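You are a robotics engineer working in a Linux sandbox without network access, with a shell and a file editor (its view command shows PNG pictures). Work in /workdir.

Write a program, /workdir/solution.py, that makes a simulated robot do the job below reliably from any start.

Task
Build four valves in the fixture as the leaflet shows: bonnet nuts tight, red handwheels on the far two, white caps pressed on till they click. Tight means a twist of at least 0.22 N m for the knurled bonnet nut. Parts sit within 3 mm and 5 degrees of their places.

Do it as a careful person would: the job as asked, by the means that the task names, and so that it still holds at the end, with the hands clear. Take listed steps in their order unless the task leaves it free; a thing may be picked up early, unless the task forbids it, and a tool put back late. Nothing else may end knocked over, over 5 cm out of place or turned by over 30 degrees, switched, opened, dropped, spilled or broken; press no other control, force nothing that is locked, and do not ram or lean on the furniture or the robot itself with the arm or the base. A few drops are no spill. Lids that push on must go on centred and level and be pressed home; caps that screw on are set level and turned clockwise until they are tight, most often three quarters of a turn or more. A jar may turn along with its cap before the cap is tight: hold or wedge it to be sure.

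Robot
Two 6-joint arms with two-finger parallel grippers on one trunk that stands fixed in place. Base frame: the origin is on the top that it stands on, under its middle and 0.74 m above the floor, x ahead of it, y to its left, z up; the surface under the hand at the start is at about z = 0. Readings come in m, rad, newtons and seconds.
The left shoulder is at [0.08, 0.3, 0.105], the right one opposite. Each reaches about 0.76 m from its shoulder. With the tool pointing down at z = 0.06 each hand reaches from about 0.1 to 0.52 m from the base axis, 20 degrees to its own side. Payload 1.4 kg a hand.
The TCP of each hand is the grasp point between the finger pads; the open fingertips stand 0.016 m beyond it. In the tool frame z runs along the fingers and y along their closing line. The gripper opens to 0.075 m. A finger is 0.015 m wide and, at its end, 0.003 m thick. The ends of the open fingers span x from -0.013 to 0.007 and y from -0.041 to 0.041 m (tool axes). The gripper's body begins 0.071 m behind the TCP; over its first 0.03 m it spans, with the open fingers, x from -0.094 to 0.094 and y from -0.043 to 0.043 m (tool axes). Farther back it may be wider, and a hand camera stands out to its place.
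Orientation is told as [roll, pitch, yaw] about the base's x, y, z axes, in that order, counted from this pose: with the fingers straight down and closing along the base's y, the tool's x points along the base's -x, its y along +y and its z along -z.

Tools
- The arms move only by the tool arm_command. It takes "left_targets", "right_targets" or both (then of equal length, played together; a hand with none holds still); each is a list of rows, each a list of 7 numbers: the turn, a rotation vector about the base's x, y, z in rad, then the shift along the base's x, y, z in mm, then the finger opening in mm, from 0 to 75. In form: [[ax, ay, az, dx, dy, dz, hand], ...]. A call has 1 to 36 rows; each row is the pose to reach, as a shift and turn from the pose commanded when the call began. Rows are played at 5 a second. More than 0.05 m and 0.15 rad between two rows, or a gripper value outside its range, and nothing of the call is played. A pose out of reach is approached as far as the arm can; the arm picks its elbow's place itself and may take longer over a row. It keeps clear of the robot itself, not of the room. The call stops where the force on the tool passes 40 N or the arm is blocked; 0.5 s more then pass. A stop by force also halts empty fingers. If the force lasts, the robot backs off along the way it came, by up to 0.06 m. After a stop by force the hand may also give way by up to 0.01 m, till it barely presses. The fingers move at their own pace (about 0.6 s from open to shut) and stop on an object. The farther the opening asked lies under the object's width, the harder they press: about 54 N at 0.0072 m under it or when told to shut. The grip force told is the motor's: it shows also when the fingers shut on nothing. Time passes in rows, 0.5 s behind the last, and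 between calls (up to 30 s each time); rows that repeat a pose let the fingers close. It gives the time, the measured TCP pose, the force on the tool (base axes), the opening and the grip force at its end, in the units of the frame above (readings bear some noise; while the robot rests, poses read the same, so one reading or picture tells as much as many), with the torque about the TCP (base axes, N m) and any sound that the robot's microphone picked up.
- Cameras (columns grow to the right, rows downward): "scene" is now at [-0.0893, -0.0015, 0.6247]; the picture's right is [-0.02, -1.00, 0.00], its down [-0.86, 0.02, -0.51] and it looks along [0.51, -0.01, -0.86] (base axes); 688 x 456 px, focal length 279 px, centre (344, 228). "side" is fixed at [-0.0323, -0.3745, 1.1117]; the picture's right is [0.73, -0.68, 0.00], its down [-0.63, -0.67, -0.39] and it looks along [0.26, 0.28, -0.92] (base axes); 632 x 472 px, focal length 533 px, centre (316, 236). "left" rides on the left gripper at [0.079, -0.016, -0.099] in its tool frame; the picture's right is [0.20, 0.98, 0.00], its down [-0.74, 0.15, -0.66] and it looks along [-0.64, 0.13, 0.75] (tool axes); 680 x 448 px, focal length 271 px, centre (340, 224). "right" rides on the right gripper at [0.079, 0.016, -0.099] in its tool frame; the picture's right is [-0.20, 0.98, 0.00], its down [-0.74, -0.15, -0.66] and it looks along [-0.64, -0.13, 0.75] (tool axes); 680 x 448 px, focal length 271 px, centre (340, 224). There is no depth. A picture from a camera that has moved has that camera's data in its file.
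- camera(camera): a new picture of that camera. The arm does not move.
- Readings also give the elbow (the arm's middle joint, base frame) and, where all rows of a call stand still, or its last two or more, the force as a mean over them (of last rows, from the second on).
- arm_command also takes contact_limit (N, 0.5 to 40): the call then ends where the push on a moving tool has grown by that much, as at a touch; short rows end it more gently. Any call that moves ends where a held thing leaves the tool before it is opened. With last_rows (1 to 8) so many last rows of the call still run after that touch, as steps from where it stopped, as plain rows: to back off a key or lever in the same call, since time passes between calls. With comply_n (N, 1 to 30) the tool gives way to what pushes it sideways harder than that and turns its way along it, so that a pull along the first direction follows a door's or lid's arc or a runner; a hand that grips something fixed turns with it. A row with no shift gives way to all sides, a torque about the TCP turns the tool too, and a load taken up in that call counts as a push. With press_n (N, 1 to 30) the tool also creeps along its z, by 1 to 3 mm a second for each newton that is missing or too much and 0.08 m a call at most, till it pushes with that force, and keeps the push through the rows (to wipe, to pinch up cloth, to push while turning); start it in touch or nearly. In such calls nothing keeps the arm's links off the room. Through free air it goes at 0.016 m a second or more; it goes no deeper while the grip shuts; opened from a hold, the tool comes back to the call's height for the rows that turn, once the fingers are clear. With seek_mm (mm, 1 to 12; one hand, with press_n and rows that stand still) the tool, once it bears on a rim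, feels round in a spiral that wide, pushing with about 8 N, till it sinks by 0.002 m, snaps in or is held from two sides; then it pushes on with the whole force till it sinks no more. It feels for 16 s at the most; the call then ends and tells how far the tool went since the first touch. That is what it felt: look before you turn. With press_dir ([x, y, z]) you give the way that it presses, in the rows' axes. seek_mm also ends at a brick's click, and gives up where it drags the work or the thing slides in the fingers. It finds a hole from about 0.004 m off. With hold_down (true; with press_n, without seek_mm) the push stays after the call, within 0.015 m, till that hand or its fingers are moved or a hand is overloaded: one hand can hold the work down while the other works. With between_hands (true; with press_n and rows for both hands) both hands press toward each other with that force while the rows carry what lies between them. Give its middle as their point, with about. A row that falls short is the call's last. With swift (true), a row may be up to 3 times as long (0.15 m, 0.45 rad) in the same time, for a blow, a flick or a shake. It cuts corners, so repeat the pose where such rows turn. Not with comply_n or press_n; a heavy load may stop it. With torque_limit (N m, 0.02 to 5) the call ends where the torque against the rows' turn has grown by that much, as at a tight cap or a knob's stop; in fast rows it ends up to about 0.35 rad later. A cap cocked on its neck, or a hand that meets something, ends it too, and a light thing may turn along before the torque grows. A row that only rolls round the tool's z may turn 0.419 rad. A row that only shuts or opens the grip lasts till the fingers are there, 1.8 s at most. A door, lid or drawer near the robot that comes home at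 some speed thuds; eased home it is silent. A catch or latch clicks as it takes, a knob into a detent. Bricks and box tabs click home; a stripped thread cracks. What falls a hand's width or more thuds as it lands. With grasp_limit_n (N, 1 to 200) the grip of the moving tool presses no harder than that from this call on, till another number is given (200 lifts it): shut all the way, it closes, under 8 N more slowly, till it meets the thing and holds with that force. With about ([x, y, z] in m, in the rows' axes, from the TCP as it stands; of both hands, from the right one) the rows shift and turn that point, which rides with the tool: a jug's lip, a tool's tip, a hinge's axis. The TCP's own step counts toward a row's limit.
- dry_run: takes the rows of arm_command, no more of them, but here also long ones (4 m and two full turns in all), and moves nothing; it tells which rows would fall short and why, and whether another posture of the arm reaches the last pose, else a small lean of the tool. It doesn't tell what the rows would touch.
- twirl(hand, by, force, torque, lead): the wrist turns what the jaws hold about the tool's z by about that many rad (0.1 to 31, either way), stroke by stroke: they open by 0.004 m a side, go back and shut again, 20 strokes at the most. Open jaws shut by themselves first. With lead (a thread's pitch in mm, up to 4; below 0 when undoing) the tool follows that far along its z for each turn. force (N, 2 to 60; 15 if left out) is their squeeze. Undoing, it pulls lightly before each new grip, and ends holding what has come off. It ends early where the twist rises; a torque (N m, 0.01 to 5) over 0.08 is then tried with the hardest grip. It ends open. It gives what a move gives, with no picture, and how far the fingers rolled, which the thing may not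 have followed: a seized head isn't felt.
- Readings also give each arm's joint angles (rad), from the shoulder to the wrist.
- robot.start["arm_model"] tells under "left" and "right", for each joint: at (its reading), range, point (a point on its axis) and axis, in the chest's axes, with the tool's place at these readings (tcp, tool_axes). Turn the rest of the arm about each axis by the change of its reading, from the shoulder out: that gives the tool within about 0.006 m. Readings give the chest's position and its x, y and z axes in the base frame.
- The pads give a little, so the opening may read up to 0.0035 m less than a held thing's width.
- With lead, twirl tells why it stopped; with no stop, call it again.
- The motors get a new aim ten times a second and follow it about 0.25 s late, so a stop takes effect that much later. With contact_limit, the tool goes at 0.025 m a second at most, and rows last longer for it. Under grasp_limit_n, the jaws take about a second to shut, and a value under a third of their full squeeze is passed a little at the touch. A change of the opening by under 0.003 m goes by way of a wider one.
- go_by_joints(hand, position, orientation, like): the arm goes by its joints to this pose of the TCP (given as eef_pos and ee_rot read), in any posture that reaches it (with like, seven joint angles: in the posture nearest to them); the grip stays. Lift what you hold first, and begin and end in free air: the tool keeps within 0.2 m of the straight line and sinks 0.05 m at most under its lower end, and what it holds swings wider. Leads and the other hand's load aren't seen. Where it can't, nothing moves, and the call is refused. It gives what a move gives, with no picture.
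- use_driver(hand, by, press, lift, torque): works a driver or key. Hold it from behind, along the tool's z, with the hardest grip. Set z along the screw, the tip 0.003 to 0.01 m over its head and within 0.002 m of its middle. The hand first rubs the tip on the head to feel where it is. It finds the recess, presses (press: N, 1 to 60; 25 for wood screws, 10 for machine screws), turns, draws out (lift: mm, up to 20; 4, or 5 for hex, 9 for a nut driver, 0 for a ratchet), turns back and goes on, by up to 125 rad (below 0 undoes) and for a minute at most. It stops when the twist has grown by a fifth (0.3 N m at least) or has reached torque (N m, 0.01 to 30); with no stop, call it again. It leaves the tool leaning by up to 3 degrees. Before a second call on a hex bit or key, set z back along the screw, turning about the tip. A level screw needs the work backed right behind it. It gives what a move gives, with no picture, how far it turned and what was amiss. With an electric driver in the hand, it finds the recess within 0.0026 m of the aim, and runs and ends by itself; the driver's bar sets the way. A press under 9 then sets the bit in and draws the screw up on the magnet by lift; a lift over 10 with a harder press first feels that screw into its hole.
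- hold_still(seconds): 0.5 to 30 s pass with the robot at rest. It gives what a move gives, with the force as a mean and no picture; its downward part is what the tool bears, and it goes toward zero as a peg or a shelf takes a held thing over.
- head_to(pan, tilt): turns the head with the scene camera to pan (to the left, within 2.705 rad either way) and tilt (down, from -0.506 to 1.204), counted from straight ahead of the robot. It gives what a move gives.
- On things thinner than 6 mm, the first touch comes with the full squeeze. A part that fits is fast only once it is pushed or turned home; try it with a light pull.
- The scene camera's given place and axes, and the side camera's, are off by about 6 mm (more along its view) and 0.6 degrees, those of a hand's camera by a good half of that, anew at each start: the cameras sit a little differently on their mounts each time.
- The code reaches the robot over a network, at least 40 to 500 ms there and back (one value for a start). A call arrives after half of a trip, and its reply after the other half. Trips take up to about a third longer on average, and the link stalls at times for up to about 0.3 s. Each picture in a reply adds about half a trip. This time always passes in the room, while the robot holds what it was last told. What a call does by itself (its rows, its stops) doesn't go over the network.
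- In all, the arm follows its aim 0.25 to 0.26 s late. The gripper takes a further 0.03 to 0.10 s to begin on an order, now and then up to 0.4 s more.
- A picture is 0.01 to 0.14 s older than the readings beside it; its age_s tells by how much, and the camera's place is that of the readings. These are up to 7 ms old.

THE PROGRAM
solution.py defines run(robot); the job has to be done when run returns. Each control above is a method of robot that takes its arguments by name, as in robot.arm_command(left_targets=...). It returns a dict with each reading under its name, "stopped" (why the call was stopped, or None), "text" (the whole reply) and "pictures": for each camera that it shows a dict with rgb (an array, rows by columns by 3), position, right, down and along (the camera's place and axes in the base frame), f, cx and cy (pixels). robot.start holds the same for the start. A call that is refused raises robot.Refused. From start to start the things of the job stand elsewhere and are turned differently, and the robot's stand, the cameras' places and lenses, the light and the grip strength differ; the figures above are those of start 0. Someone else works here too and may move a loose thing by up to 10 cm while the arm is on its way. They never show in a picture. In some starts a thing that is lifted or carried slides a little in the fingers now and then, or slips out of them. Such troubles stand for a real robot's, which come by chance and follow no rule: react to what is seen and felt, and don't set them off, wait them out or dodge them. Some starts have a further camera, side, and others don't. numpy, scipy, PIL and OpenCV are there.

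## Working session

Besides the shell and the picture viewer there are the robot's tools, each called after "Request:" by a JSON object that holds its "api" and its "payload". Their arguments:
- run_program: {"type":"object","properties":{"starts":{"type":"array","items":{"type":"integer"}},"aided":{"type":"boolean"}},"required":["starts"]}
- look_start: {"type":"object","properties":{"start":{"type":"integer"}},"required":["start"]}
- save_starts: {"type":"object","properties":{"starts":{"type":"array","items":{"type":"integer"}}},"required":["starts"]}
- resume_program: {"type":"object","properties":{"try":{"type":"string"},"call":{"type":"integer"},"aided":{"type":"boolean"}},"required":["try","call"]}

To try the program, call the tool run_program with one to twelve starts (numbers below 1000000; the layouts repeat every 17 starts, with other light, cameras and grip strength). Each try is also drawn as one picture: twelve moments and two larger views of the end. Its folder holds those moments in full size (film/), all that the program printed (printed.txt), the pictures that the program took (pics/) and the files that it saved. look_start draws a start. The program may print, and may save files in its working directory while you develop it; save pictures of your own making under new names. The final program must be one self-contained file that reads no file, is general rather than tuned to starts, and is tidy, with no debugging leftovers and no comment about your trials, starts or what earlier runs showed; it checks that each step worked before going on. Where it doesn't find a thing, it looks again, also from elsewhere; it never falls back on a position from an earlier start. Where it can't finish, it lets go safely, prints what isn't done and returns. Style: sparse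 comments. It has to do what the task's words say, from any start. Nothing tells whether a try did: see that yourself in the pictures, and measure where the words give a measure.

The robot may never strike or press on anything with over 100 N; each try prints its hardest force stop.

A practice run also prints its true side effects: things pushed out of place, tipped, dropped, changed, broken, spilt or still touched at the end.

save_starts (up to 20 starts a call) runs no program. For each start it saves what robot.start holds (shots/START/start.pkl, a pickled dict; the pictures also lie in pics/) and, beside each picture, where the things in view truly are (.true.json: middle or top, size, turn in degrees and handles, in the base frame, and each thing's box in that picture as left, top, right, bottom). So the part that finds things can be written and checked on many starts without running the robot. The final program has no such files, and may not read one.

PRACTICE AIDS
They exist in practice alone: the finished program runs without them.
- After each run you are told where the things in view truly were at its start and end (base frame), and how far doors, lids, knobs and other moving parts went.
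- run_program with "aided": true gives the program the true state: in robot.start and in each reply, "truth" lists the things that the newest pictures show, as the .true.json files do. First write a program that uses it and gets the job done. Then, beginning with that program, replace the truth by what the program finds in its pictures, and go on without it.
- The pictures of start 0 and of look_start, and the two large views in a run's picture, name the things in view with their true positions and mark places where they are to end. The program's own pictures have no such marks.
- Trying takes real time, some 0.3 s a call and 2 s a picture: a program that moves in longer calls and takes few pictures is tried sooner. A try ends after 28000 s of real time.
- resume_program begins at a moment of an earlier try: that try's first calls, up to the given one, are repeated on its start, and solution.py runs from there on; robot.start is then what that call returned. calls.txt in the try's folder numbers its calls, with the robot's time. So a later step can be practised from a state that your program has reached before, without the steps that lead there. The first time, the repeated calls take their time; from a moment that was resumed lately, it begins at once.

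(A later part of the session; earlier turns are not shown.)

```bash
cd /workdir && cat src/a_kin.py src/b_vis.py
```

```text
"""Builds four three-way valves in the fixture: bodies, spindles, bonnet nuts, handwheels, caps."""
import contextlib
import itertools
import re

import cv2
import numpy as np
from scipy.optimize import least_squares
from scipy.spatial.transform import Rotation

from dbg import dbg, snap, checkpoint  # DEV
VERBOSE = False  # DEV
cv2.setNumThreads(1)

# ---------------------------------------------------------------- geometry and kinematics

UP = np.array([0.0, 0.0, 1.0])
DOWN = np.diag([-1.0, 1.0, -1.0])
BASES = {"left": np.array([0.06, 0.3, 0.105]), "right": np.array([0.06, -0.3, 0.105])}
LINKS = np.array([[0.02, 0, 0], [0, 0, 0.264], [0.245, 0, 0.06], [0, 0, -0.074], [0, 0, 0], [-0.044, 0, -0.1663]])
AXES = np.eye(3)[[2, 1, 1, 1, 0, 2]]
LOW = np.array([-2.58, -1.536, -1.536, -3.107, -1.536, -2.059])
HIGH = np.array([2.58, 2.059, 1.483, -0.035, 1.536, 2.059])


def unit(v):
    return v / np.maximum(np.linalg.norm(v, axis=-1, keepdims=True), 1e-12)


def turn(vector):
    return Rotation.from_rotvec(vector).as_matrix()


def turn_of(matrix):
    return Rotation.from_matrix(matrix).as_rotvec()


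def rot_z(angle):
    c, s = np.cos(angle), np.sin(angle)
    return np.array([[c, -s, 0], [s, c, 0], [0, 0, 1.0]])


def rot_y(angle):
    c, s = np.cos(angle), np.sin(angle)
    return np.array([[c, 0, s], [0, 1.0, 0], [-s, 0, c]])


def pose(R=np.eye(3), p=(0, 0, 0)):
    T = np.eye(4)
    T[:3, :3], T[:3, 3] = R, p
    return T


def poses(R, p):
    T = np.tile(np.eye(4), (len(R), 1, 1))
    T[:, :3, :3], T[:, :3, 3] = R, p
    return T


def inv(T):
    return pose(T[:3, :3].T, -T[:3, :3].T @ T[:3, 3])


def apply(T, points):
    return np.asarray(points) @ T[:3, :3].T + T[:3, 3]


def placed(many, points):
    return points @ many[:, :3, :3].transpose(0, 2, 1) + many[:, None, :3, 3]


def lifted(T, height):
    return pose(p=UP * height) @ T


def moved(T, twist, pivot):
    R = turn(twist[:3])
    return pose(R, pivot - R @ pivot + twist[3:]) @ T


def tipped(tilt, side):
    """The orientation of a part that has tipped over by the tilt toward one of its sides."""
    return rot_y(tilt) @ rot_z(-side)


def tilt_of(T):
    return np.arccos(np.clip(T[2, 2], -1, 1))


def heading(v):
    return np.arctan2(v[1], v[0])


def gap(a, b):
    return np.linalg.norm(np.asarray(a)[..., :2] - np.asarray(b)[..., :2], axis=-1)


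def between(A, B, count):
    change, shift = turn_of(B[:3, :3] @ A[:3, :3].T), B[:3, 3] - A[:3, 3]
    return [pose(turn(change * t) @ A[:3, :3], A[:3, 3] + shift * t) for t in np.arange(1, count + 1) / count]


def chain(side, postures):
    """Tool poses and joint places for rows of joint angles."""
    R, points = np.eye(3), [np.tile(BASES[side], (len(postures), 1))]
    for angles, axis, link in zip(np.transpose(postures), AXES, LINKS):
        R = R @ turn(angles[:, None] * axis)
        points.append(points[-1] + R @ link)
    return poses(R @ DOWN, points[-1]), np.stack(points, 1)


def inverse(side, T):
    """Joint angles, elbow up, for one or many tool poses; NaN beyond the arm's length."""
    R = T[..., :3, :3] @ DOWN
    w = T[..., :3, 3] - R @ LINKS[5] - BASES[side]
    q1 = np.arctan2(w[..., 1], w[..., 0])
    c, s = np.cos(q1)[..., None], np.sin(q1)[..., None]
    outward, sideways = c * R[..., 0, :] + s * R[..., 1, :], c * R[..., 1, :] - s * R[..., 0, :]
    pitch = np.arctan2(outward[..., 2], R[..., 2, 2])
    x = np.hypot(w[..., 0], w[..., 1]) - 0.02 + 0.074 * np.sin(pitch)
    z = w[..., 2] + 0.074 * np.cos(pitch)
    upper, fore, span = 0.264, np.hypot(0.245, 0.06), np.hypot(x, z)
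    span = np.where((span > 0.08) & (span < upper + fore), span, np.nan)
    q2 = np.arctan2(x, z) - np.arccos((upper ** 2 + span ** 2 - fore ** 2) / (2 * upper * span))
    q3 = np.arctan2(x - upper * np.sin(q2), z - upper * np.cos(q2)) - np.arctan2(0.245, 0.06) - q2
    return np.stack([q1, q2, q3, pitch - q2 - q3, -np.arcsin(np.clip(sideways[..., 2], -1, 1)),
                     np.arctan2(sideways[..., 0], sideways[..., 1])], -1)


def slack(q):
    """How far a posture keeps from the joints' ends and from the stretched elbow (rad)."""
    ends = np.minimum(q - LOW, HIGH - q).min(-1)
    return np.nan_to_num(np.minimum(ends, (q[..., 2] + 1.15) / 4), nan=-1.0)


# ---------------------------------------------------------------- models of the fixture, the parts and the hand

PLATE_TOP = 0.0142
NESTS = np.array([[0.048, 0.055], [0.048, -0.055], [-0.048, 0.055], [-0.048, -0.055]])
PLATE = np.array([[-0.1029, -0.1041, 0], [0.0794, 0.1041, PLATE_TOP]])
LABEL = np.array([[-0.1, -0.048, PLATE_TOP], [-0.085, 0.048, PLATE_TOP]])
LUGS = np.array([[-0.026, -0.126, 0], [0.003, 0.126, 0.008]])
BLOCKS = np.array([[[x + cx - dx, y + s * cy - dy, PLATE_TOP], [x + cx + dx, y + s * cy + dy, PLATE_TOP + 0.011]]
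                   for x, y in NESTS for s in (-1, 1)
                   for cx, cy, dx, dy in ((-0.02115, 0.02165, 0.00887, 0.00936), (0.0158, 0.0235, 0.0035, 0.0085))])
FINGER = np.array([[-24.8, 0, -8.1], [-5.8, 0, 15.3], [4.9, 0.1, 15.6], [5.8, 2.6, 15.7], [6.5, 7.2, -12.6],
                   [7.9, 23.3, -54.8]]) / 1000


def corners(box):
    return np.array(list(itertools.product(*np.transpose(box))))


def points_along(a, b, count, sign):
    """Edge rows: point, tangent, and +1 or -1 if the left side is brighter or darker (0: unknown)."""
    a, b = np.asarray(a), np.asarray(b)
    return np.c_[np.linspace(a, b, count + 2)[1:-1], np.tile([*unit(b - a), sign], (count, 1))]


def all_block_edges():
    """Edge rows, each with a face that must look at the eye and one that must look away."""
    rows, normals = [], np.array([[0, 1, 0], [-1, 0, 0], [0, -1, 0], [1, 0, 0], [0, 1, 0]])
    for (x0, y0, z0), (x1, y1, z1) in BLOCKS:
        ring = [(x1, y1), (x0, y1), (x0, y0), (x1, y0), (x1, y1)]
        for a, b, face, following in zip(ring, ring[1:], normals, normals[1:]):
            count = 5 if gap(a, b) > 0.012 else 2
            for start, end, n, front, back in (((*a, z1), (*b, z1), count, UP, -UP), ((*a, z0), (*b, z0), count, face, -UP),
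                                               ((*b, z0), (*b, z1), 2, face, following), ((*b, z1), (*b, z0), 2, following, face)):
                rows.append(np.c_[points_along(start, end, n, 1), np.tile([*front, *back], (n, 1))])
    return np.vstack(rows)


BLOCK_EDGES = all_block_edges()


def block_edges(eye):
    toward = eye - BLOCK_EDGES[:, :3]
    return BLOCK_EDGES[((toward * BLOCK_EDGES[:, 7:10]).sum(1) > 0) & ((toward * BLOCK_EDGES[:, 10:]).sum(1) < 0)]


def open_finger_edges(width):
    outlines = [((FINGER + [0, width / 2, 0]) * [1, s, 1], s) for s in (1, -1)]
    return np.vstack([points_along(a, b, count, s) for outline, s in outlines
                      for a, b, count in zip(outline, outline[1:], (14, 5, 2, 10, 12))])


def hand_hulls(width):
    tip = np.vstack([FINGER[:5], [[0.0065, 0, -0.0126], [-0.028, 0.007, -0.0126], [-0.0058, 0.0026, 0.0153]]])
    root = np.vstack([corners([[-0.028, 0, -0.0126], [0.0065, 0.0072, -0.0126]]),
                      corners([[-0.07, 0, -0.075], [0.008, 0.027, -0.06]])])
    rail = corners([[-0.094, -0.05 - width / 4, -0.15], [0.01, 0.05 + width / 4, -0.06]])
    return [(hull + [0, width / 2, 0]) * [1, s, 1] for hull in (tip, root) for s in (1, -1)] + [rail]


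def hand_balls(width, camera):
    """Balls (x, y, z, radius) in the tool frame that fill the fingers, the gripper and its camera."""
    finger = [(x, y, z, y) for y, z, xs in ((1.6, 14.2, (-6, -1, 4.5)), (2.4, 6, (-12, -4, 4)), (3.2, -4, (-20, -8, 3)),
                                            (4.5, -16, (-28, -13, 2)), (7.5, -30, (-36, -18, 0)),
                                            (11, -47, (-46, -25, -3)), (14, -66, (-60, -33, -6))) for x in xs]
    finger = np.array(finger) / 1000 + [0, width / 2, 0, 0]
    body = [(x, y, -88, 17) for x in (-77, -44, -10) for y in (-32, 0, 32)] + [(-90, y, -75, 4) for y in (-36, 36)]
    body += [(-44, 0, z, 42) for z in (-125, -166)] + [(35, 0, -125, 22), (86, 1000 * camera[1], -108, 27)]
    return np.vstack([finger, finger * [1, -1, 1, 1], np.array(body) / 1000])


class Shape:
    """A part, in mm: cylinders (axis, radius, from, to); circular marks (axis, radius, height, contrast sign); grips
    (axis, place on it, diameter), the usual one first; the ways it lies when fallen (tilt, side; degrees); and for a
    flat part the face that is hollow (its height, a radius in the hollow, one beside it)."""

    def __init__(self, cylinders, marks, grips, falls, hollow=None):
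        self.cylinders = [(np.roll(np.eye(3), 2 - axis, 0), r / 1000, a / 1000, b / 1000) for axis, r, a, b in cylinders]
        self.marks = np.vstack([self.circle(np.roll(np.eye(3), 2 - axis, 0), r / 1000, z / 1000, sign, 16 + 4 * int(r / 2))
                                for axis, r, z, sign in marks])
        self.grips = [(np.eye(3)[axis], place / 1000, width / 1000) for axis, place, width in grips]
        _, self.grip, self.width = self.grips[0]
        self.falls, self.hollow = np.radians(falls), hollow and [size / 1000 for size in hollow]
        self.round = all(cylinder[0] == 2 for cylinder in cylinders)
        self.hulls = [np.vstack([self.circle(A, r, z, 0, 20)[:, :3] for z in (a, b)]) for A, r, a, b in self.cylinders]
        self.points = np.vstack(self.hulls)
        self.foot, self.top = self.points[:, 2].min(), self.points[:, 2].max()
        self.middle, self.radius = UP * (self.foot + self.top) / 2, gap(self.points, (0, 0)).max()

    @staticmethod
    def circle(A, radius, z, sign, count):
        angles = np.arange(count) * 2 * np.pi / count
        c, s = np.cos(angles), np.sin(angles)
        return np.c_[np.c_[radius * c, radius * s, z + 0 * c] @ A, np.c_[-s, c, 0 * c] @ A, sign + 0 * c]

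    def hides(self, points, eye):
        hidden = np.zeros(len(points), bool)
        for A, radius, z0, z1 in self.cylinders:
            p, d = points @ A.T, unit(eye - points) @ A.T + 1e-9
            a, b = (d[:, :2] ** 2).sum(1), (p[:, :2] * d[:, :2]).sum(1)
            half = np.sqrt(np.maximum(b ** 2 - a * ((p[:, :2] ** 2).sum(1) - (radius - 1e-4) ** 2), 0))
            ends = np.sort((np.array([z0 + 1e-4, z1 - 1e-4]) - p[:, 2:]) / d[:, 2:], 1)
            enter, leave = np.maximum((-b - half) / a, ends[:, 0]), np.minimum((-b + half) / a, ends[:, 1])
            hidden |= leave > np.maximum(enter, 0)
        return hidden

    def edges(self, eye):
        rows = [self.marks]
        for A, radius, z0, z1 in self.cylinders:
            x, y, _ = A @ eye
            if np.hypot(x, y) > 2 * radius and z1 - z0 > 0.012 and radius < 0.02:
                for s in (1, -1):
                    angle = np.arctan2(y, x) + s * np.arccos(radius / np.hypot(x, y))
                    side = radius * (np.cos(angle) * A[0] + np.sin(angle) * A[1])
                    rows.append(points_along(side + z0 * A[2], side + z1 * A[2], int((z1 - z0) / 0.0018), 0))
        rows = np.vstack(rows)
        return rows[~self.hides(rows[:, :3], eye)]

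    def distance(self, points):
        nearest = np.inf
        for A, radius, z0, z1 in self.cylinders:
            p = points @ A.T
            out, over = np.hypot(p[..., 0], p[..., 1]) - radius, np.maximum(z0 - p[..., 2], p[..., 2] - z1)
            nearest = np.minimum(nearest, np.hypot(np.maximum(out, 0), np.maximum(over, 0)) + np.minimum(np.maximum(out, over), 0))
        return nearest

    def resting(self, R, place, level=0.0):
        """The pose with this orientation whose middle is over the place and that touches the level."""
        return pose(R, [*(place[:2] - (R @ self.middle)[:2]), level - (self.points @ R[2]).min()])


WHEEL = Shape([(2, 22, 0, 13.1), (2, 9.3, 13.1, 13.9)],
              [(2, 17.2, 13.1, -1), (2, 9.3, 13.9, 1), (2, 4.4, 13.9, -1), (2, 4.4, 0, 1), (2, 9.3, 0, 0), (2, 17.2, 0, 0)],
              [(2, 12, 45)], [(90, 0)], (13.1, 13, 7))
SHAPES = {
    "body": Shape([(1, 10.55, -24, 24), (1, 11.5, -36.8, -24), (1, 11.5, 24, 36.8), (1, 10.3, -38.1, -36.8), (1, 10.3, 36.8, 38.1),
                   (0, 10.55, -22.5, 0), (0, 11.5, -35.5, -22.5), (0, 10.3, -36.8, -35.5), (2, 6, -12.4, -9), (2, 12.5, 4.5, 16.4),
                   (2, 15, 16.4, 24.5), (2, 13.9, 24.5, 37.4), (2, 12.8, 37.4, 38.6)],
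                  [(1, 6.7, -38.1, 1), (1, 6.7, 38.1, -1), (0, 6.7, -36.8, 1), (2, 10.2, 38.6, -1), (2, 10.2, 38.6, -1),
                   (1, 11.5, -36.8, 0), (1, 11.5, 36.8, 0), (0, 11.5, -35.5, 0), (2, 13.9, 37.4, 0)],
                  [(2, 34, 28), (0, -30, 23), (1, -29, 23), (1, 29, 23)], [(46, 0), (82, 0), (122, 135), (122, -135)]),
    "spindle": Shape([(2, 9.1, 0, 21.5), (2, 13.1, 21.5, 23.6), (2, 6.3, 23.6, 40), (2, 3.9, 40, 61.6), (2, 2.7, 61.6, 64)],
                     [(2, 9.1, 0.7, 0), (2, 13.1, 23.6, 0), (2, 6.0, 40, 0), (2, 3.9, 61.6, 0), (2, 2.7, 64, 0)],
                     [(2, 37, 12.6)], [(78, 0), (103, 0)]),
    "nut": Shape([(2, 17.9, 0, 15.3), (2, 10.8, 15.3, 18)],
                 [(2, 17.9, 15.3, 0), (2, 10.2, 18, 0), (2, 7.1, 18, 0), (2, 14.3, 0, 0), (2, 17.6, 0, 0)],
                 [(2, 12.5, 36.5)], [(90, 0)], (0, 13, 16)),
    "red wheel": WHEEL,
    "blue wheel": WHEEL,
    "cap": Shape([(2, 7.5, 0, 1), (2, 8.5, 1, 13.2), (2, 3, 13.2, 14.4)], [(2, 8.5, 13.2, 0), (2, 8.5, 1, 0), (2, 4.2, 0, 1)],
                 [(2, 13, 17)], [(90, 0)], (0, 2.5, 6)),
}

# ---------------------------------------------------------------- pictures


def sample(image, pixels, how=cv2.INTER_LINEAR):
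    pixels = np.clip(pixels, -9999, 9999).astype(np.float32)
    if pixels.ndim == 2:
        return sample(image, pixels[None], how)[0] if len(pixels) else image[0, :0]
    return cv2.remap(image, pixels[..., 0], pixels[..., 1], how)


def disc(radius):
    return cv2.getStructuringElement(cv2.MORPH_ELLIPSE, (2 * radius + 1,) * 2)


def grid(reach, step, axes=np.eye(3)[:2]):
    ticks = np.arange(-round(reach / step), round(reach / step) + 1) * step
    return np.array(list(itertools.product(ticks, repeat=len(axes)))) @ axes


class View:
    def __init__(self, picture):
        self.rgb = np.ascontiguousarray(picture["rgb"])
        self.f, self.centre = picture["f"], np.array([picture["cx"], picture["cy"]]) - 0.5
        axes = np.array([picture["right"], picture["down"], picture["along"]]).T
        self.T = pose(turn(turn_of(axes)), picture["position"])
        self.soft = cv2.GaussianBlur(self.rgb.astype(np.float32), (0, 0), 0.7)
        light = np.log(cv2.GaussianBlur(self.soft, (0, 0), 1.0) + 20)
        self.slopes = [cv2.Sobel(light, -1, 1, 0) / 8, cv2.Sobel(light, -1, 0, 1) / 8]
        self.free = np.zeros(self.rgb.shape[:2], np.uint8)
        self.free[3:-3, 3:-3] = 1

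    def project(self, points):
        local = (points - self.T[:3, 3]) @ self.T[:3, :3]
        return local[..., :2] / np.maximum(local[..., 2:], 0.004) * self.f + self.centre

    def on_level(self, pixels, z):
        flat = (np.asarray(pixels, float) - self.centre) / self.f
        rays = np.concatenate([flat, np.ones_like(flat[..., :1])], -1) @ self.T[:3, :3].T
        return self.T[:3, 3] + rays * (z - self.T[2, 3]) / np.minimum(rays[..., 2:], -0.01)

    def cover(self, hulls, grow=0):
        mask = np.zeros_like(self.free)
        for hull in hulls:
            depth = (hull - self.T[:3, 3]) @ self.T[:3, 2] - 0.02
            front = depth > 0
            if front.any():
                share = depth[front, None] / (depth[front, None] - depth[~front])
                cuts = hull[front, None] + share[..., None] * (hull[~front] - hull[front, None])
                pixels = self.project(np.vstack([hull[front], cuts.reshape(-1, 3)]))
                cv2.fillConvexPoly(mask, cv2.convexHull((pixels * 16).astype(np.int32)), 1, shift=4)
        return cv2.dilate(mask, disc(grow)) if grow else mask

    def without(self, hulls, grow=3):
        return self.free & (1 - self.cover(hulls, grow))

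    def colours(self):
        """Masks by hue, measured against the green mat so that a colour cast cancels."""
        light = np.log(cv2.GaussianBlur(self.soft, (0, 0), 0.6) + 8)
        red, blue = light[..., 0] - light[..., 1], light[..., 2] - light[..., 1]
        green = (red < -0.1) & (blue < 0) & (red + blue < -0.28) & (red + blue > -0.55)
        mat = [np.median(c[green][::7]) for c in (red, blue, light[..., 1])] if green.sum() > 3000 else (-0.24, -0.14, 4.8)
        red, blue, bright = red - mat[0], blue - mat[1], light.min(2) - mat[2]
        masks = {"red": (red > 0.65) & (blue > -0.2), "blue": (blue > 0.38) & (red < 0.02)}
        masks["mat"] = (red + 0.4 * blue < 0.11) & (np.abs(blue) < 0.15) & (bright > -1.3)
        masks["brass"] = (red - blue > 0.3) & (blue < -0.07) & (red > 0.07) & ~masks["red"]
        glint = (bright > 0.25) & (blue < 0.6 * red) & ~masks["mat"]
        for _ in range(8):
            masks["brass"] |= glint & (cv2.dilate(masks["brass"].astype(np.uint8), disc(1)) > 0)
        coloured = cv2.dilate((masks["red"] | masks["blue"] | masks["brass"]).astype(np.uint8), disc(2)) > 0
        masks["grey"] = ~(masks["mat"] | coloured)
        masks["white"], masks["dark"] = masks["grey"] & (bright > 0.1), bright < -0.7
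        masks["slate"] = masks["grey"] & (blue - 0.4 * red > 0.06)
        masks["pale"], mirrored = masks["grey"].copy(), (red + 0.4 * blue > 0.055) & ~coloured
        for _ in range(int(1 / self.T[2, 3])):
            masks["pale"] |= mirrored & (cv2.dilate(masks["pale"].astype(np.uint8), disc(1)) > 0)
        return {name: mask.astype(np.uint8) for name, mask in masks.items()}

    def plain(self, mask):
        """Wide areas of a mask without contrast, such as the bare table, the plate and the rack."""
        light = cv2.GaussianBlur(self.soft.mean(2), (0, 0), 1.2) + 30
        calm = cv2.dilate(light, disc(2)) < 1.1 * cv2.erode(light, disc(2))
        _, labels, stats, _ = cv2.connectedComponentsWithStats(cv2.erode(mask & calm, disc(1)), connectivity=4)
        wide = np.r_[False, stats[1:, 4] > (0.025 * self.f / self.T[2, 3]) ** 2]
        return cv2.dilate(wide[labels].astype(np.uint8), disc(5))


def shown_edges(view, edges, T, free):
    rows = edges(apply(inv(T), view.T[:3, 3]))
    points = apply(T, rows[:, :3])
    pixels = view.project(points)
    along = unit(view.project(points + rows[:, 3:6] @ T[:3, :3].T * 1e-5) - pixels)
    keep = sample(free, pixels, cv2.INTER_NEAREST) > 0
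    return points[keep], pixels[keep], (along[:, ::-1] * [1, -1])[keep], rows[keep, 6]


def best_shift(view, edges, T, shifts, free):
    """The model's pose under the shift that lays most of its edges on edges of the picture, and that share."""
    points, _, normals, signs = shown_edges(view, edges, T, np.ones_like(free))
    if len(points) < 10:
        return T, 0.0
    step = 1 + len(points) // 200
    pixels, (nx, ny), signs = view.project(points[::step] + shifts[:, None]), normals[::step].T[:, :, None], signs[::step]
    gx, gy = (sample(slope, pixels) for slope in view.slopes)
    across = gx * nx + gy * ny
    strength = np.where(signs == 0, (across ** 2).sum(2), np.maximum(across.sum(2) * signs, 0) ** 2 / 3)
    match = (strength / ((gx ** 2 + gy ** 2).sum(2) + 0.04 ** 2)) ** 2
    seen = sample(free, pixels, cv2.INTER_NEAREST)
    scores = (match * seen).sum(1) / (seen.sum(1) + 0.1 * seen.shape[1])
    return pose(p=shifts[scores.argmax()]) @ T, scores.max()


def nearest_edges(view, pixels, normals, signs, reach):
    """Offset along each normal to the likeliest edge of the picture, and that edge's contrast."""
    steps = np.arange(-reach - 0.75, reach + 0.76, 0.25)
    profile = sample(view.soft, pixels[:, None] + normals[:, None] * steps[:, None], cv2.INTER_CUBIC)
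    jump = profile[:, 4:] - profile[:, :-4]
    strength = np.where(signs[:, None] == 0, np.linalg.norm(jump, axis=2), jump.sum(2) * signs[:, None] / 3 ** 0.5)
    before, here, after, steps = strength[:, :-2], strength[:, 1:-1], strength[:, 2:], steps[3:-3]
    peaks = np.where((here >= before) & (here > after) & (here > 4), here, 0)
    k = (np.arange(len(pixels)), (np.sqrt(peaks) * np.exp(-0.5 * (steps / reach) ** 2)).argmax(1))
    bend = np.minimum(before[k] - 2 * here[k] + after[k], -1e-6)
    return steps[k[1]] + 0.25 * np.clip(0.5 * (before[k] - after[k]) / bend, -1, 1), peaks[k]


def fit_edges(view, edges, expected, spread, free, start=None, pivot=None, reaches=(4, 3, 2, 1.5, 1.5)):
    """The pose near the expected one (spread: turn and shift about the pivot) that lays a model's edges on the
    picture's, with the share and the number of edge points that fit."""
    pivot = expected[:3, 3] if pivot is None else pivot
    change = np.eye(4) if start is None else start @ inv(expected)
    twist, prior = np.r_[turn_of(change[:3, :3]), apply(change, pivot) - pivot], np.diag(1 / np.square(spread))
    for reach in reaches:
        points, pixels, normals, signs = shown_edges(view, edges, moved(expected, twist, pivot), free)
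        if len(points) < 10:
            return expected, 0.0, 0
        offsets, contrast = nearest_edges(view, pixels, normals, signs, reach)
        slope = ((view.project(points + np.eye(3)[:, None] * 1e-5) - pixels) * normals).sum(2).T / 1e-5
        J, step = np.c_[np.cross(points - pivot - twist[3:], slope), slope], np.zeros(6)
        for scale in np.geomspace(reach, max(0.45, reach / 4), 5):
            weights = 2 * contrast ** 2 / (contrast ** 2 + 12.0 ** 2) / (1 + ((offsets - J @ step) / scale) ** 2) ** 2
            step = np.linalg.solve(J.T @ (J * weights[:, None]) + prior, J.T @ (weights * offsets) - prior @ twist)
        twist = np.r_[turn_of(turn(step[:3]) @ turn(twist[:3])), twist[3:] + step[3:]]
    good = (np.abs(offsets - J @ step) < 0.7) & (contrast > 5)
    return moved(expected, twist, pivot), good.mean(), good.sum()


def find_pattern(view, image, boxes, surround):
    """Where, seen from above, the image is highest on the boxes' tops and low round them; and how well that matches."""
    cell = 0.003
    xs, ys = np.arange(-0.1, 0.8, cell), np.arange(-0.85, 0.85, cell)
    level = np.full((len(xs), len(ys)), 0.75 * boxes[0, 1, 2] + 0.25 * boxes[0, 0, 2])
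    plan = sample(image.astype(np.float32), view.project(np.stack([*np.meshgrid(xs, ys, indexing="ij"), level], -1)))
    plan += np.random.default_rng(0).normal(0, 0.02, plan.shape).astype(np.float32) - cv2.GaussianBlur(plan, (0, 0), surround)
    patch, best = grid(40 * cell, cell, np.eye(2)).reshape(81, 81, 1, 2), (None, -1.0)
    for yaw in np.radians(np.arange(-90, 91, 3.0)):
        local = patch @ rot_z(yaw)[:2, :2]
        pattern = ((local > boxes[:, 0, :2] - 0.001) & (local < boxes[:, 1, :2] + 0.001)).all(3).any(2).astype(np.float32)
        pattern = cv2.GaussianBlur(pattern, (0, 0), 0.7) - cv2.GaussianBlur(pattern, (0, 0), surround)
        _, score, _, (j, i) = cv2.minMaxLoc(cv2.matchTemplate(plan, pattern, cv2.TM_CCOEFF_NORMED))
        if score > best[1]:
            best = pose(rot_z(yaw), [xs[i + 40], ys[j + 40], 0]), score
    return best
```

```bash
cd /workdir && cat src/c_bench.py
```

```text
# ---------------------------------------------------------------- what stands on the bench

HUES = {"body": "grey", "spindle": "brass", "nut": "brass", "red wheel": "red", "blue wheel": "blue", "cap": "grey"}
NEAR = 0.0015  # metres a pixel, below which a part's edges can be fitted
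YAWS = turn(np.radians(np.arange(0, 360, 15))[:, None] * UP)
RACK = np.array([[-0.102, -0.023, 0], [0.102, 0.023, 0.021]])
LEAFLET = np.array([[0, -0.215, 0], [0.12, 0.215, 0.31]])
PRINT = np.array([[0.004, -0.208, 0], [0.01, 0.208, 0.31]])
POST = np.array([[0.008, 0, 0], [-0.1, 0, 0.54]])
POST_FOOT = np.array([[-0.048, -0.048, 0], [0.048, 0.048, 0.05]])
ARM_FOOT = np.array([[-0.036, -0.102, 0], [0.036, 0.102, 0.015]])


class Thing:
    def __init__(self, kind, T, merit=0.0, eye=None):
        self.kind, self.shape, self.T, self.merit = kind, SHAPES[kind], T, merit
        self.eye = self.middle + UP if eye is None else eye
        self.origin, self.failures, self.fast, self.face_seen = T, 0, False, False

    @property
    def middle(self):
        return apply(self.T, self.shape.middle)

    @property
    def upright(self):
        return tilt_of(self.T) < 0.35

    def hulls(self):
        return [apply(self.T, hull) for hull in self.shape.hulls]

    def check_face(self, view, free):
        """Turns a flat part's pose over if the picture shows its other face."""
        right = face_is_right(view, self.shape, self.T, free)
        self.face_seen |= right is not None
        if not (self.face_seen or self.T[2, 2] > -0.9 or not self.shape.hollow if right is None else right):
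            self.T = sharpen(view, self.shape, flipped(self.shape, self.T), free)[0]
        return self


def ways_to_lie(shape, rarity):
    """Orientations of a part that stands (0), has fallen over (1) or leans on something (2), in groups of one kind."""
    leaning = [(tilt, side) for tilt in np.radians(np.arange(22, 180, 22))
               for side in np.arange(0, 6.2, 7 if shape.round else 0.4 / np.sin(tilt))]
    return [YAWS[:1 if shape.round and not tilt else None] @ tipped(tilt, side) for tilt, side in ([(0, 0)], shape.falls, leaning)[rarity]]


def outlines(mask, radius):
    return list(cv2.findContours(cv2.morphologyEx(mask, cv2.MORPH_OPEN, disc(radius)), cv2.RETR_EXTERNAL, cv2.CHAIN_APPROX_NONE)[0])


class Blob:
    """A patch of one hue, cut out of a picture at a coarse scale."""

    def __init__(self, view, mask, free, pixel):
        x, y, w, h = cv2.boundingRect(mask)
        self.view, self.pixel, self.middle = view, pixel, np.array([x + w / 2, y + h / 2])
        self.scale, size = min(1, 60 / (w + h)), np.array([w, h]) + max(w, h) + 12
        self.origin = self.middle - size / 2
        warp = np.c_[np.eye(2), -self.origin] * self.scale
        self.mask, self.free = (cv2.warpAffine(m.astype(np.float32), warp, (size * self.scale).astype(int)) for m in (mask, free))
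        self.centre = tuple(np.array(self.mask.shape) // 2)

    def overlaps(self, shape, T):
        """How well the part's outline matches the blob under each shift. In a near picture the blob may hold other parts too."""
        drawn = np.zeros(2 * np.array(self.mask.shape), np.float32)
        pixels = (self.view.project(apply(T, shape.points)) - self.origin) * self.scale * 2 + 0.5
        for hull in (np.clip(pixels, -999, 999) * 16).astype(np.int32).reshape(len(shape.hulls), -1, 2):
            cv2.fillConvexPoly(drawn, cv2.convexHull(hull), 1, shift=4)
        drawn = cv2.resize(drawn, self.mask.shape[::-1], interpolation=cv2.INTER_AREA)
        wider = cv2.dilate(drawn, disc(1 + int(0.003 * self.scale / self.pixel)))
        inside, near, seen = (cv2.filter2D(image, -1, kernel, borderType=cv2.BORDER_CONSTANT)
                              for image, kernel in ((self.mask, drawn), (self.mask, wider), (self.free, drawn)))
        stray, share = (self.mask.sum() - near) * (0.2 if self.pixel < NEAR else 1), seen / (drawn.sum() + 1)
        return np.where(share > 0.5, inside / (seen + near - inside + stray + 1) * np.abs(share) ** 0.3, 0)

    def match(self, shape, R, level):
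        """Rests a part on a level under the blob; gives the overlap of the two outlines and the pose."""
        height = level + (R @ shape.middle)[2] - (shape.points @ R[2]).min()
        _, overlap, _, best = cv2.minMaxLoc(self.overlaps(shape, shape.resting(R, self.view.on_level(self.middle, height), level)))
        shift = np.subtract(best, self.centre[::-1]) / self.scale
        return overlap, shape.resting(R, self.view.on_level(self.middle + shift, height), level)


def refit(view, shape, T, spread, free, axes=np.eye(3)):
    """Fits a part's edges near a pose, with the spread of turns and shifts given in the axes. Gives the pose, the share
    of its edges that fit, and the weight of that evidence."""
    frame, camera = pose(axes), view.T
    T, view.T = inv(frame) @ T, inv(frame) @ camera
    pixel = np.linalg.norm(T[:3, 3] - view.T[:3, 3]) / view.f
    shifts = grid(2, min(1, 1.2 * pixel / max(spread[3:])), np.diag(spread[3:])[np.argsort(spread[3:])[1:]])
    start, _ = best_shift(view, shape.edges, T, shifts, free)
    T, share, count = fit_edges(view, shape.edges, T, spread, free, start, apply(T, UP * shape.grip), (3, 2, 1.5, 1.5))
    view.T = camera
    return frame @ T, share * min(1, count / 20), count * (1 - 0.55 / max(share, 0.1))


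def flipped(shape, T):
    return T @ pose(rot_y(np.pi), 2 * shape.middle)


def face_is_right(view, shape, T, free):
    """Whether a flat part shows the face, hollow or closed, that its pose turns to the camera; None if neither shows well."""
    sight = apply(inv(T), view.T[:3, 3]) - shape.middle
    if not shape.hollow or abs(unit(sight)[2]) < 0.35 or np.linalg.norm(sight) / view.f > NEAR:
        return None
    face, *radii = shape.hollow
    expected = (face > shape.middle[2]) == (sight[2] > 0)
    rings = [view.project(apply(T, shape.circle(np.eye(3), r, face if expected else shape.top - face, 0, 24)[:, :3])) for r in radii]
    seen = np.all([sample(free, ring, cv2.INTER_NEAREST) for ring in rings], 0)
    if seen.sum() < 10:
        return None
    inner, outer = (sample(view.soft, ring[seen]).mean(1) + 5 for ring in rings)
    return (np.percentile(inner / outer, 25) < 0.81) == expected


def sharpen(view, shape, T, free, play=0.003, lean=0.007):
    """Refines the pose of a resting part; it may be turned a little, or lean in the rack."""
    turns = []
    if not shape.round or abs(T[2, 2]) < 0.85:
        turns = np.outer([-0.1, 0.1], UP)
    elif shape is SHAPES["spindle"] and tilt_of(T) > 0.08 - 25 * T[2, 3]:
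        turns, lean = grid(0.14, 0.14), 0.05
    guesses = [(T, 0)] + [(moved(T, np.r_[vector, 0, 0, 0], T[:3, 3]), 3) for vector in turns]
    spread = [lean, lean, 0.07, play, play, 0.001 + 0.03 * lean]
    fits = [(refit(view, shape, guess, spread, free), doubt) for guess, doubt in guesses]
    return max(fits, key=lambda fit: fit[0][2] - fit[1])[0][:2]


def identify(blob, kinds, level, free, thorough):
    """The part that explains a blob best, or None."""
    view, pixel, best = blob.view, blob.pixel, (0.0, None)
    for rarity, good_enough in enumerate((1.23, 0.97, 0)[:2 + thorough]):
        tried = []
        for kind in kinds:
            for group in ways_to_lie(SHAPES[kind], rarity):
                matches = [(*blob.match(SHAPES[kind], R, level(kind)), kind) for R in group]
                tried += [match for k, match in enumerate(matches) if matches[k - 1][0] <= match[0] >= matches[k + 1 - len(group)][0]]
        tried.sort(key=lambda match: -match[0])
        for overlap, T, kind in tried[:2 + 5 * rarity]:
            if overlap > max(0.5, tried[0][0] - 0.12):
                shape, share = SHAPES[kind], 0.55
                if pixel < NEAR:
                    guesses = [T, flipped(shape, T)] if shape.hollow and not rarity else [T]
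                    T, share = max((sharpen(view, shape, guess, free, 0.0015 + pixel, (0.007, 0.02, 0.12)[rarity]) for guess in guesses),
                                   key=lambda fit: fit[1])
                    overlap = blob.overlaps(shape, T)[blob.centre]
                score = 0.75 * (overlap + share) - (0.02 + 40 * pixel) * rarity
                dbg("cand", rarity, kind, np.degrees(tilt_of(T)), overlap, share) if VERBOSE else 0  # DEV
                if score > best[0] and overlap + share > 1.13 + 0.05 * rarity:
                    best = score, Thing(kind, T, score - 250 * pixel, view.T[:3, 3])
        if best[0] > good_enough:
            break
    return best[1] and best[1].check_face(view, free)


def box_distance(points, box):
    beyond = np.maximum(box[0] - points, points - box[1])
    return np.linalg.norm(np.maximum(beyond, 0), axis=-1) + np.minimum(beyond.max(-1), 0)


def rod_distance(points, a, b):
    along = np.clip(((points - a) * (b - a)).sum(-1) / ((b - a) ** 2).sum(-1), 0, 1)
    return np.linalg.norm(points - a - along[..., None] * (b - a), axis=-1)


def arm_rods(joints):
    """An arm's links as (end, end, radius), from its joint places."""
    foot = joints[..., 0, :] * [1, 1, 0]
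    links = ((1, 2, 0.042), (2, 3, 0.045), (3, 4, 0.045), (4, 6, 0.09))
    return [(foot, joints[..., 0, :], 0.043)] + [(joints[..., i, :], joints[..., j, :], radius) for i, j, radius in links]


class Bench:
    def __init__(self, fixture):
        self.fixture = fixture
        self.leaflet = self.rack = None
        self.loose, self.built, self.arms = [], [[] for _ in NESTS], []

    def stand(self):
        """Where the robot's base frame lies in the bench's."""
        return pose(p=np.mean([arm.foot() for arm in self.arms], 0) - [BASES["left"][0], 0, 0])

    def boxes(self):
        blocks = np.array([BLOCKS[:, 0].min(0), BLOCKS[:, 1].max(0)])
        boxes = {"plate": (self.fixture, PLATE), "lugs": (self.fixture, LUGS), "blocks": (self.fixture, blocks),
                 "leaflet": (self.leaflet, LEAFLET), "print": (self.leaflet, PRINT), "rack": (self.rack, RACK),
                 "post": (self.stand(), POST_FOOT), **{arm.side: (pose(p=arm.foot()), ARM_FOOT) for arm in self.arms}}
        return {name: (T, box) for name, (T, box) in boxes.items() if T is not None}

    def hulls(self, names, margin=0.004):
        return [apply(T, corners(box + [[-margin], [margin]])) for name, (T, box) in self.boxes().items() if name in names]

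    def post(self):
        return *apply(self.stand(), POST), 0.028

    def mounted(self):
        return [thing for stack in self.built for thing in stack]

    def level(self, place, kind):
        """The height of what a part would stand on here; a spindle sinks into the rack."""
        in_rack = (0.005, 0.002) if kind == "spindle" else (0.02, -0.006)
        for T, box, height, margin in ((self.rack, RACK, *in_rack), (self.fixture, PLATE, PLATE_TOP, -0.006)):
            if T is not None and box_distance(apply(inv(T), place)[:2], box[:, :2]) < margin:
                return height
        return 0.0

    def grounded(self, view, thing):
        """An upright part's pose, moved along the line of sight onto what it stands on: its size tells its distance poorly."""
        sight = unit(view.T[:3, 3] - apply(thing.T, UP * thing.shape.grip))
        level = self.level(thing.middle, thing.kind)
        height = apply(thing.T, UP * thing.shape.foot)[2] - level
        sure = thing.upright and level == 0 and sight[2] > 0.4 and -0.008 < height < 0.004
        return pose(p=-sight / sight[2] * height * sure) @ thing.T

    def distance(self, points, ignore=()):
        """Distance of points from everything on the bench but the table and the robot, up to 0.1 m."""
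        nearest = np.full(points.shape[:-1], 0.1)
        for T, box in self.boxes().values():
            nearest = np.minimum(nearest, box_distance(apply(inv(T), points), box))
        for thing in self.loose + self.mounted():
            near = np.abs(points - thing.middle).max(-1) < 0.11
            if thing not in ignore and near.any():
                nearest[near] = np.minimum(nearest[near], thing.shape.distance(apply(inv(thing.T), points[near])))
        return nearest

    def robot_hulls(self, view):
        ball = unit(grid(1, 1, np.eye(3)))
        rods = [rod for arm in self.arms for rod in arm_rods(arm.joint_places(arm.q))]
        rods = [(a, b, r) for a, b, r in rods if rod_distance(view.T[:3, 3], a, b) > r + 0.05] + [self.post()]
        loads = [hull for arm in self.arms for hull in arm.load_hulls()]
        return [np.vstack([a + ball * r, b + ball * r]) for a, b, r in rods] + loads

    def note_leaflet(self, view):
        white = view.colours()["white"] & view.without(self.robot_hulls(view))
        for contour in sorted(cv2.findContours(white, cv2.RETR_EXTERNAL, cv2.CHAIN_APPROX_SIMPLE)[0], key=cv2.contourArea)[:-4:-1]:
            ring = view.on_level(cv2.approxPolyDP(cv2.convexHull(contour), 4, True)[:, 0], 0)
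            edges = [(a, b) for a, b in zip(ring, np.roll(ring, 1, 0)) if 0.36 < abs(a[1] - b[1]) < gap(a, b) < 0.5]
            if edges:
                a, b = sorted(min(edges, key=lambda e: e[0][0] + e[1][0]), key=lambda p: p[1])
                if 0.3 < a[0] < 0.9:
                    self.leaflet = pose(rot_z(np.arctan2(a[0] - b[0], b[1] - a[1])) @ rot_y(0.55), (a + b) / 2 - [0.008, 0, 0])
                    return

    def note_rack(self, view):
        masks = view.colours()
        clear = view.without(self.hulls(self.boxes(), 0) + self.robot_hulls(view))
        clear &= 1 - cv2.morphologyEx(1 - masks["mat"], cv2.MORPH_OPEN, disc(20))
        rack, score = find_pattern(view, clear * (masks["slate"] + masks["grey"] - masks["white"]), RACK[None], 12)
        self.rack = rack if score > 0.55 else None

    def note(self, view, around=None):
        """Brings the list of loose parts up to date with a picture; gives the parts that it shows."""
        masks = view.colours()
        built = [hull for thing in self.mounted() for hull in thing.hulls()]
        clear = view.without(self.hulls(["print"], 0) + self.robot_hulls(view) + built, 2)
        low = view.T[2, 3] < 0.4
        fittings = [apply(self.fixture, corners(box + [[-0.002], [0.002]])) for box in (*BLOCKS, LABEL)]
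        plate = view.cover([apply(self.fixture, corners(PLATE)[1::2])]) * low
        bare = clear & view.without(fittings, 2) & (plate | view.without(self.hulls(set(self.boxes()) - {"rack"}), 1))
        masks["grey"] = masks["pale"] & (1 - view.plain(masks["grey"]) * low)
        for thing in list(self.loose):
            drawn = view.cover(thing.hulls())
            close = np.linalg.norm(thing.middle - view.T[:3, 3]) < 0.4
            if close and sample(clear, view.project(thing.shape.points), cv2.INTER_NEAREST).mean() > 0.7:
                if (drawn & clear & masks[HUES[thing.kind]]).sum() < 0.1 * (drawn & clear).sum():
                    self.loose.remove(thing)
        seen = [thing for hue in ("brass", "red", "blue", "grey")
                for thing in self.parts_in(view, hue, masks, bare if hue == "grey" else clear, around)]
        return [self.merge(thing, around is not None) for thing in seen]

    def parts_in(self, view, hue, masks, free, around):
        mask = cv2.morphologyEx(masks[hue] & free, cv2.MORPH_CLOSE, disc(5 if hue == "brass" else 1)) & (1 - masks["mat"] | masks["dark"] | masks["pale"])
        contours = outlines(cv2.morphologyEx(mask, cv2.MORPH_CLOSE, disc(1)), 1)
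        whole = len(contours)
        for k, contour in enumerate(contours):
            place = view.on_level((contour.min(0) + contour.max(0))[0] / 2, 0.02)
            distance = np.linalg.norm(place - view.T[:3, 3])
            rays = unit(view.on_level(contour[::2, 0], 0.02) - view.T[:3, 3])
            size, pixel = np.linalg.norm(np.ptp(rays, axis=0)) * distance, distance / view.f
            kinds = [kind for kind, shape in SHAPES.items()
                     if HUES[kind] == hue and 0.4 < size / np.linalg.norm(np.ptp(shape.points, axis=0)) < 1.4 + 0.6 * (pixel < NEAR)]
            if (not kinds or rays[:, 2].mean() > -0.35 or min(gap(place, base) for base in BASES.values()) > 0.75
                    or place[0] < -0.1 or (around is not None and gap(place, around) > 0.13)):
                continue
            patch = cv2.drawContours(np.zeros_like(mask), [contour], 0, 1, -1) & free
            area = patch.sum()
            if area * pixel ** 2 < 0.00008 or (hue == "grey" and (patch & masks["white"]).sum() < (0.03 if "body" in kinds else 0.15) * area):
                continue
            sought = around is not None and gap(place, around) < 0.05 and pixel < 0.001
            thing = identify(Blob(view, patch, free, pixel), kinds, lambda kind: self.level(place, kind), free, sought)
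            if thing and (k < whole or thing.merit > 0.85):
                ring = (cv2.dilate(patch, disc(7)) - cv2.dilate(patch, disc(2))) & free
                off_the_mat = (ring & masks["mat"]).sum() < 0.2 * ring.sum() and not self.level(place, thing.kind)
                thing.merit -= 0.5 * off_the_mat * (not sought)
                yield thing
                free = free & view.without(thing.hulls(), 2)
                contours += outlines(patch & free, 3) * int(pixel < NEAR)

    def merge(self, new, fresh):
        """Two sightings are of one part if the line of sight of the poorer passes through the better."""
        for old in sorted(self.loose, key=lambda old: gap(old.middle, new.middle)):
            poorer, better = sorted((old, new), key=lambda thing: thing.merit)
            radius = max(old.shape.radius, new.shape.radius)
            in_line = rod_distance(better.middle, poorer.eye, poorer.middle) < 0.008 + radius and poorer.merit < 0.85
            neighbours = old.kind == new.kind and gap(old.eye, new.eye) == 0
            if HUES[old.kind] == HUES[new.kind] and not neighbours and gap(old.middle, new.middle) < (0.04 if in_line else 0.008) + radius:
                fragment = new.shape.radius < old.shape.radius / 2
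                if new.merit > old.merit - 0.25 * fresh + 0.6 * fragment:
                    if old.kind == new.kind and old.face_seen > new.face_seen and old.T[:, 2] @ new.T[:, 2] < -0.8:
                        new.T = flipped(new.shape, new.T)
                    old.kind, old.shape, old.T, old.merit, old.eye = new.kind, new.shape, new.T, new.merit, new.eye
                    old.face_seen |= new.face_seen
                return old
        self.loose.append(new)
        return new
```

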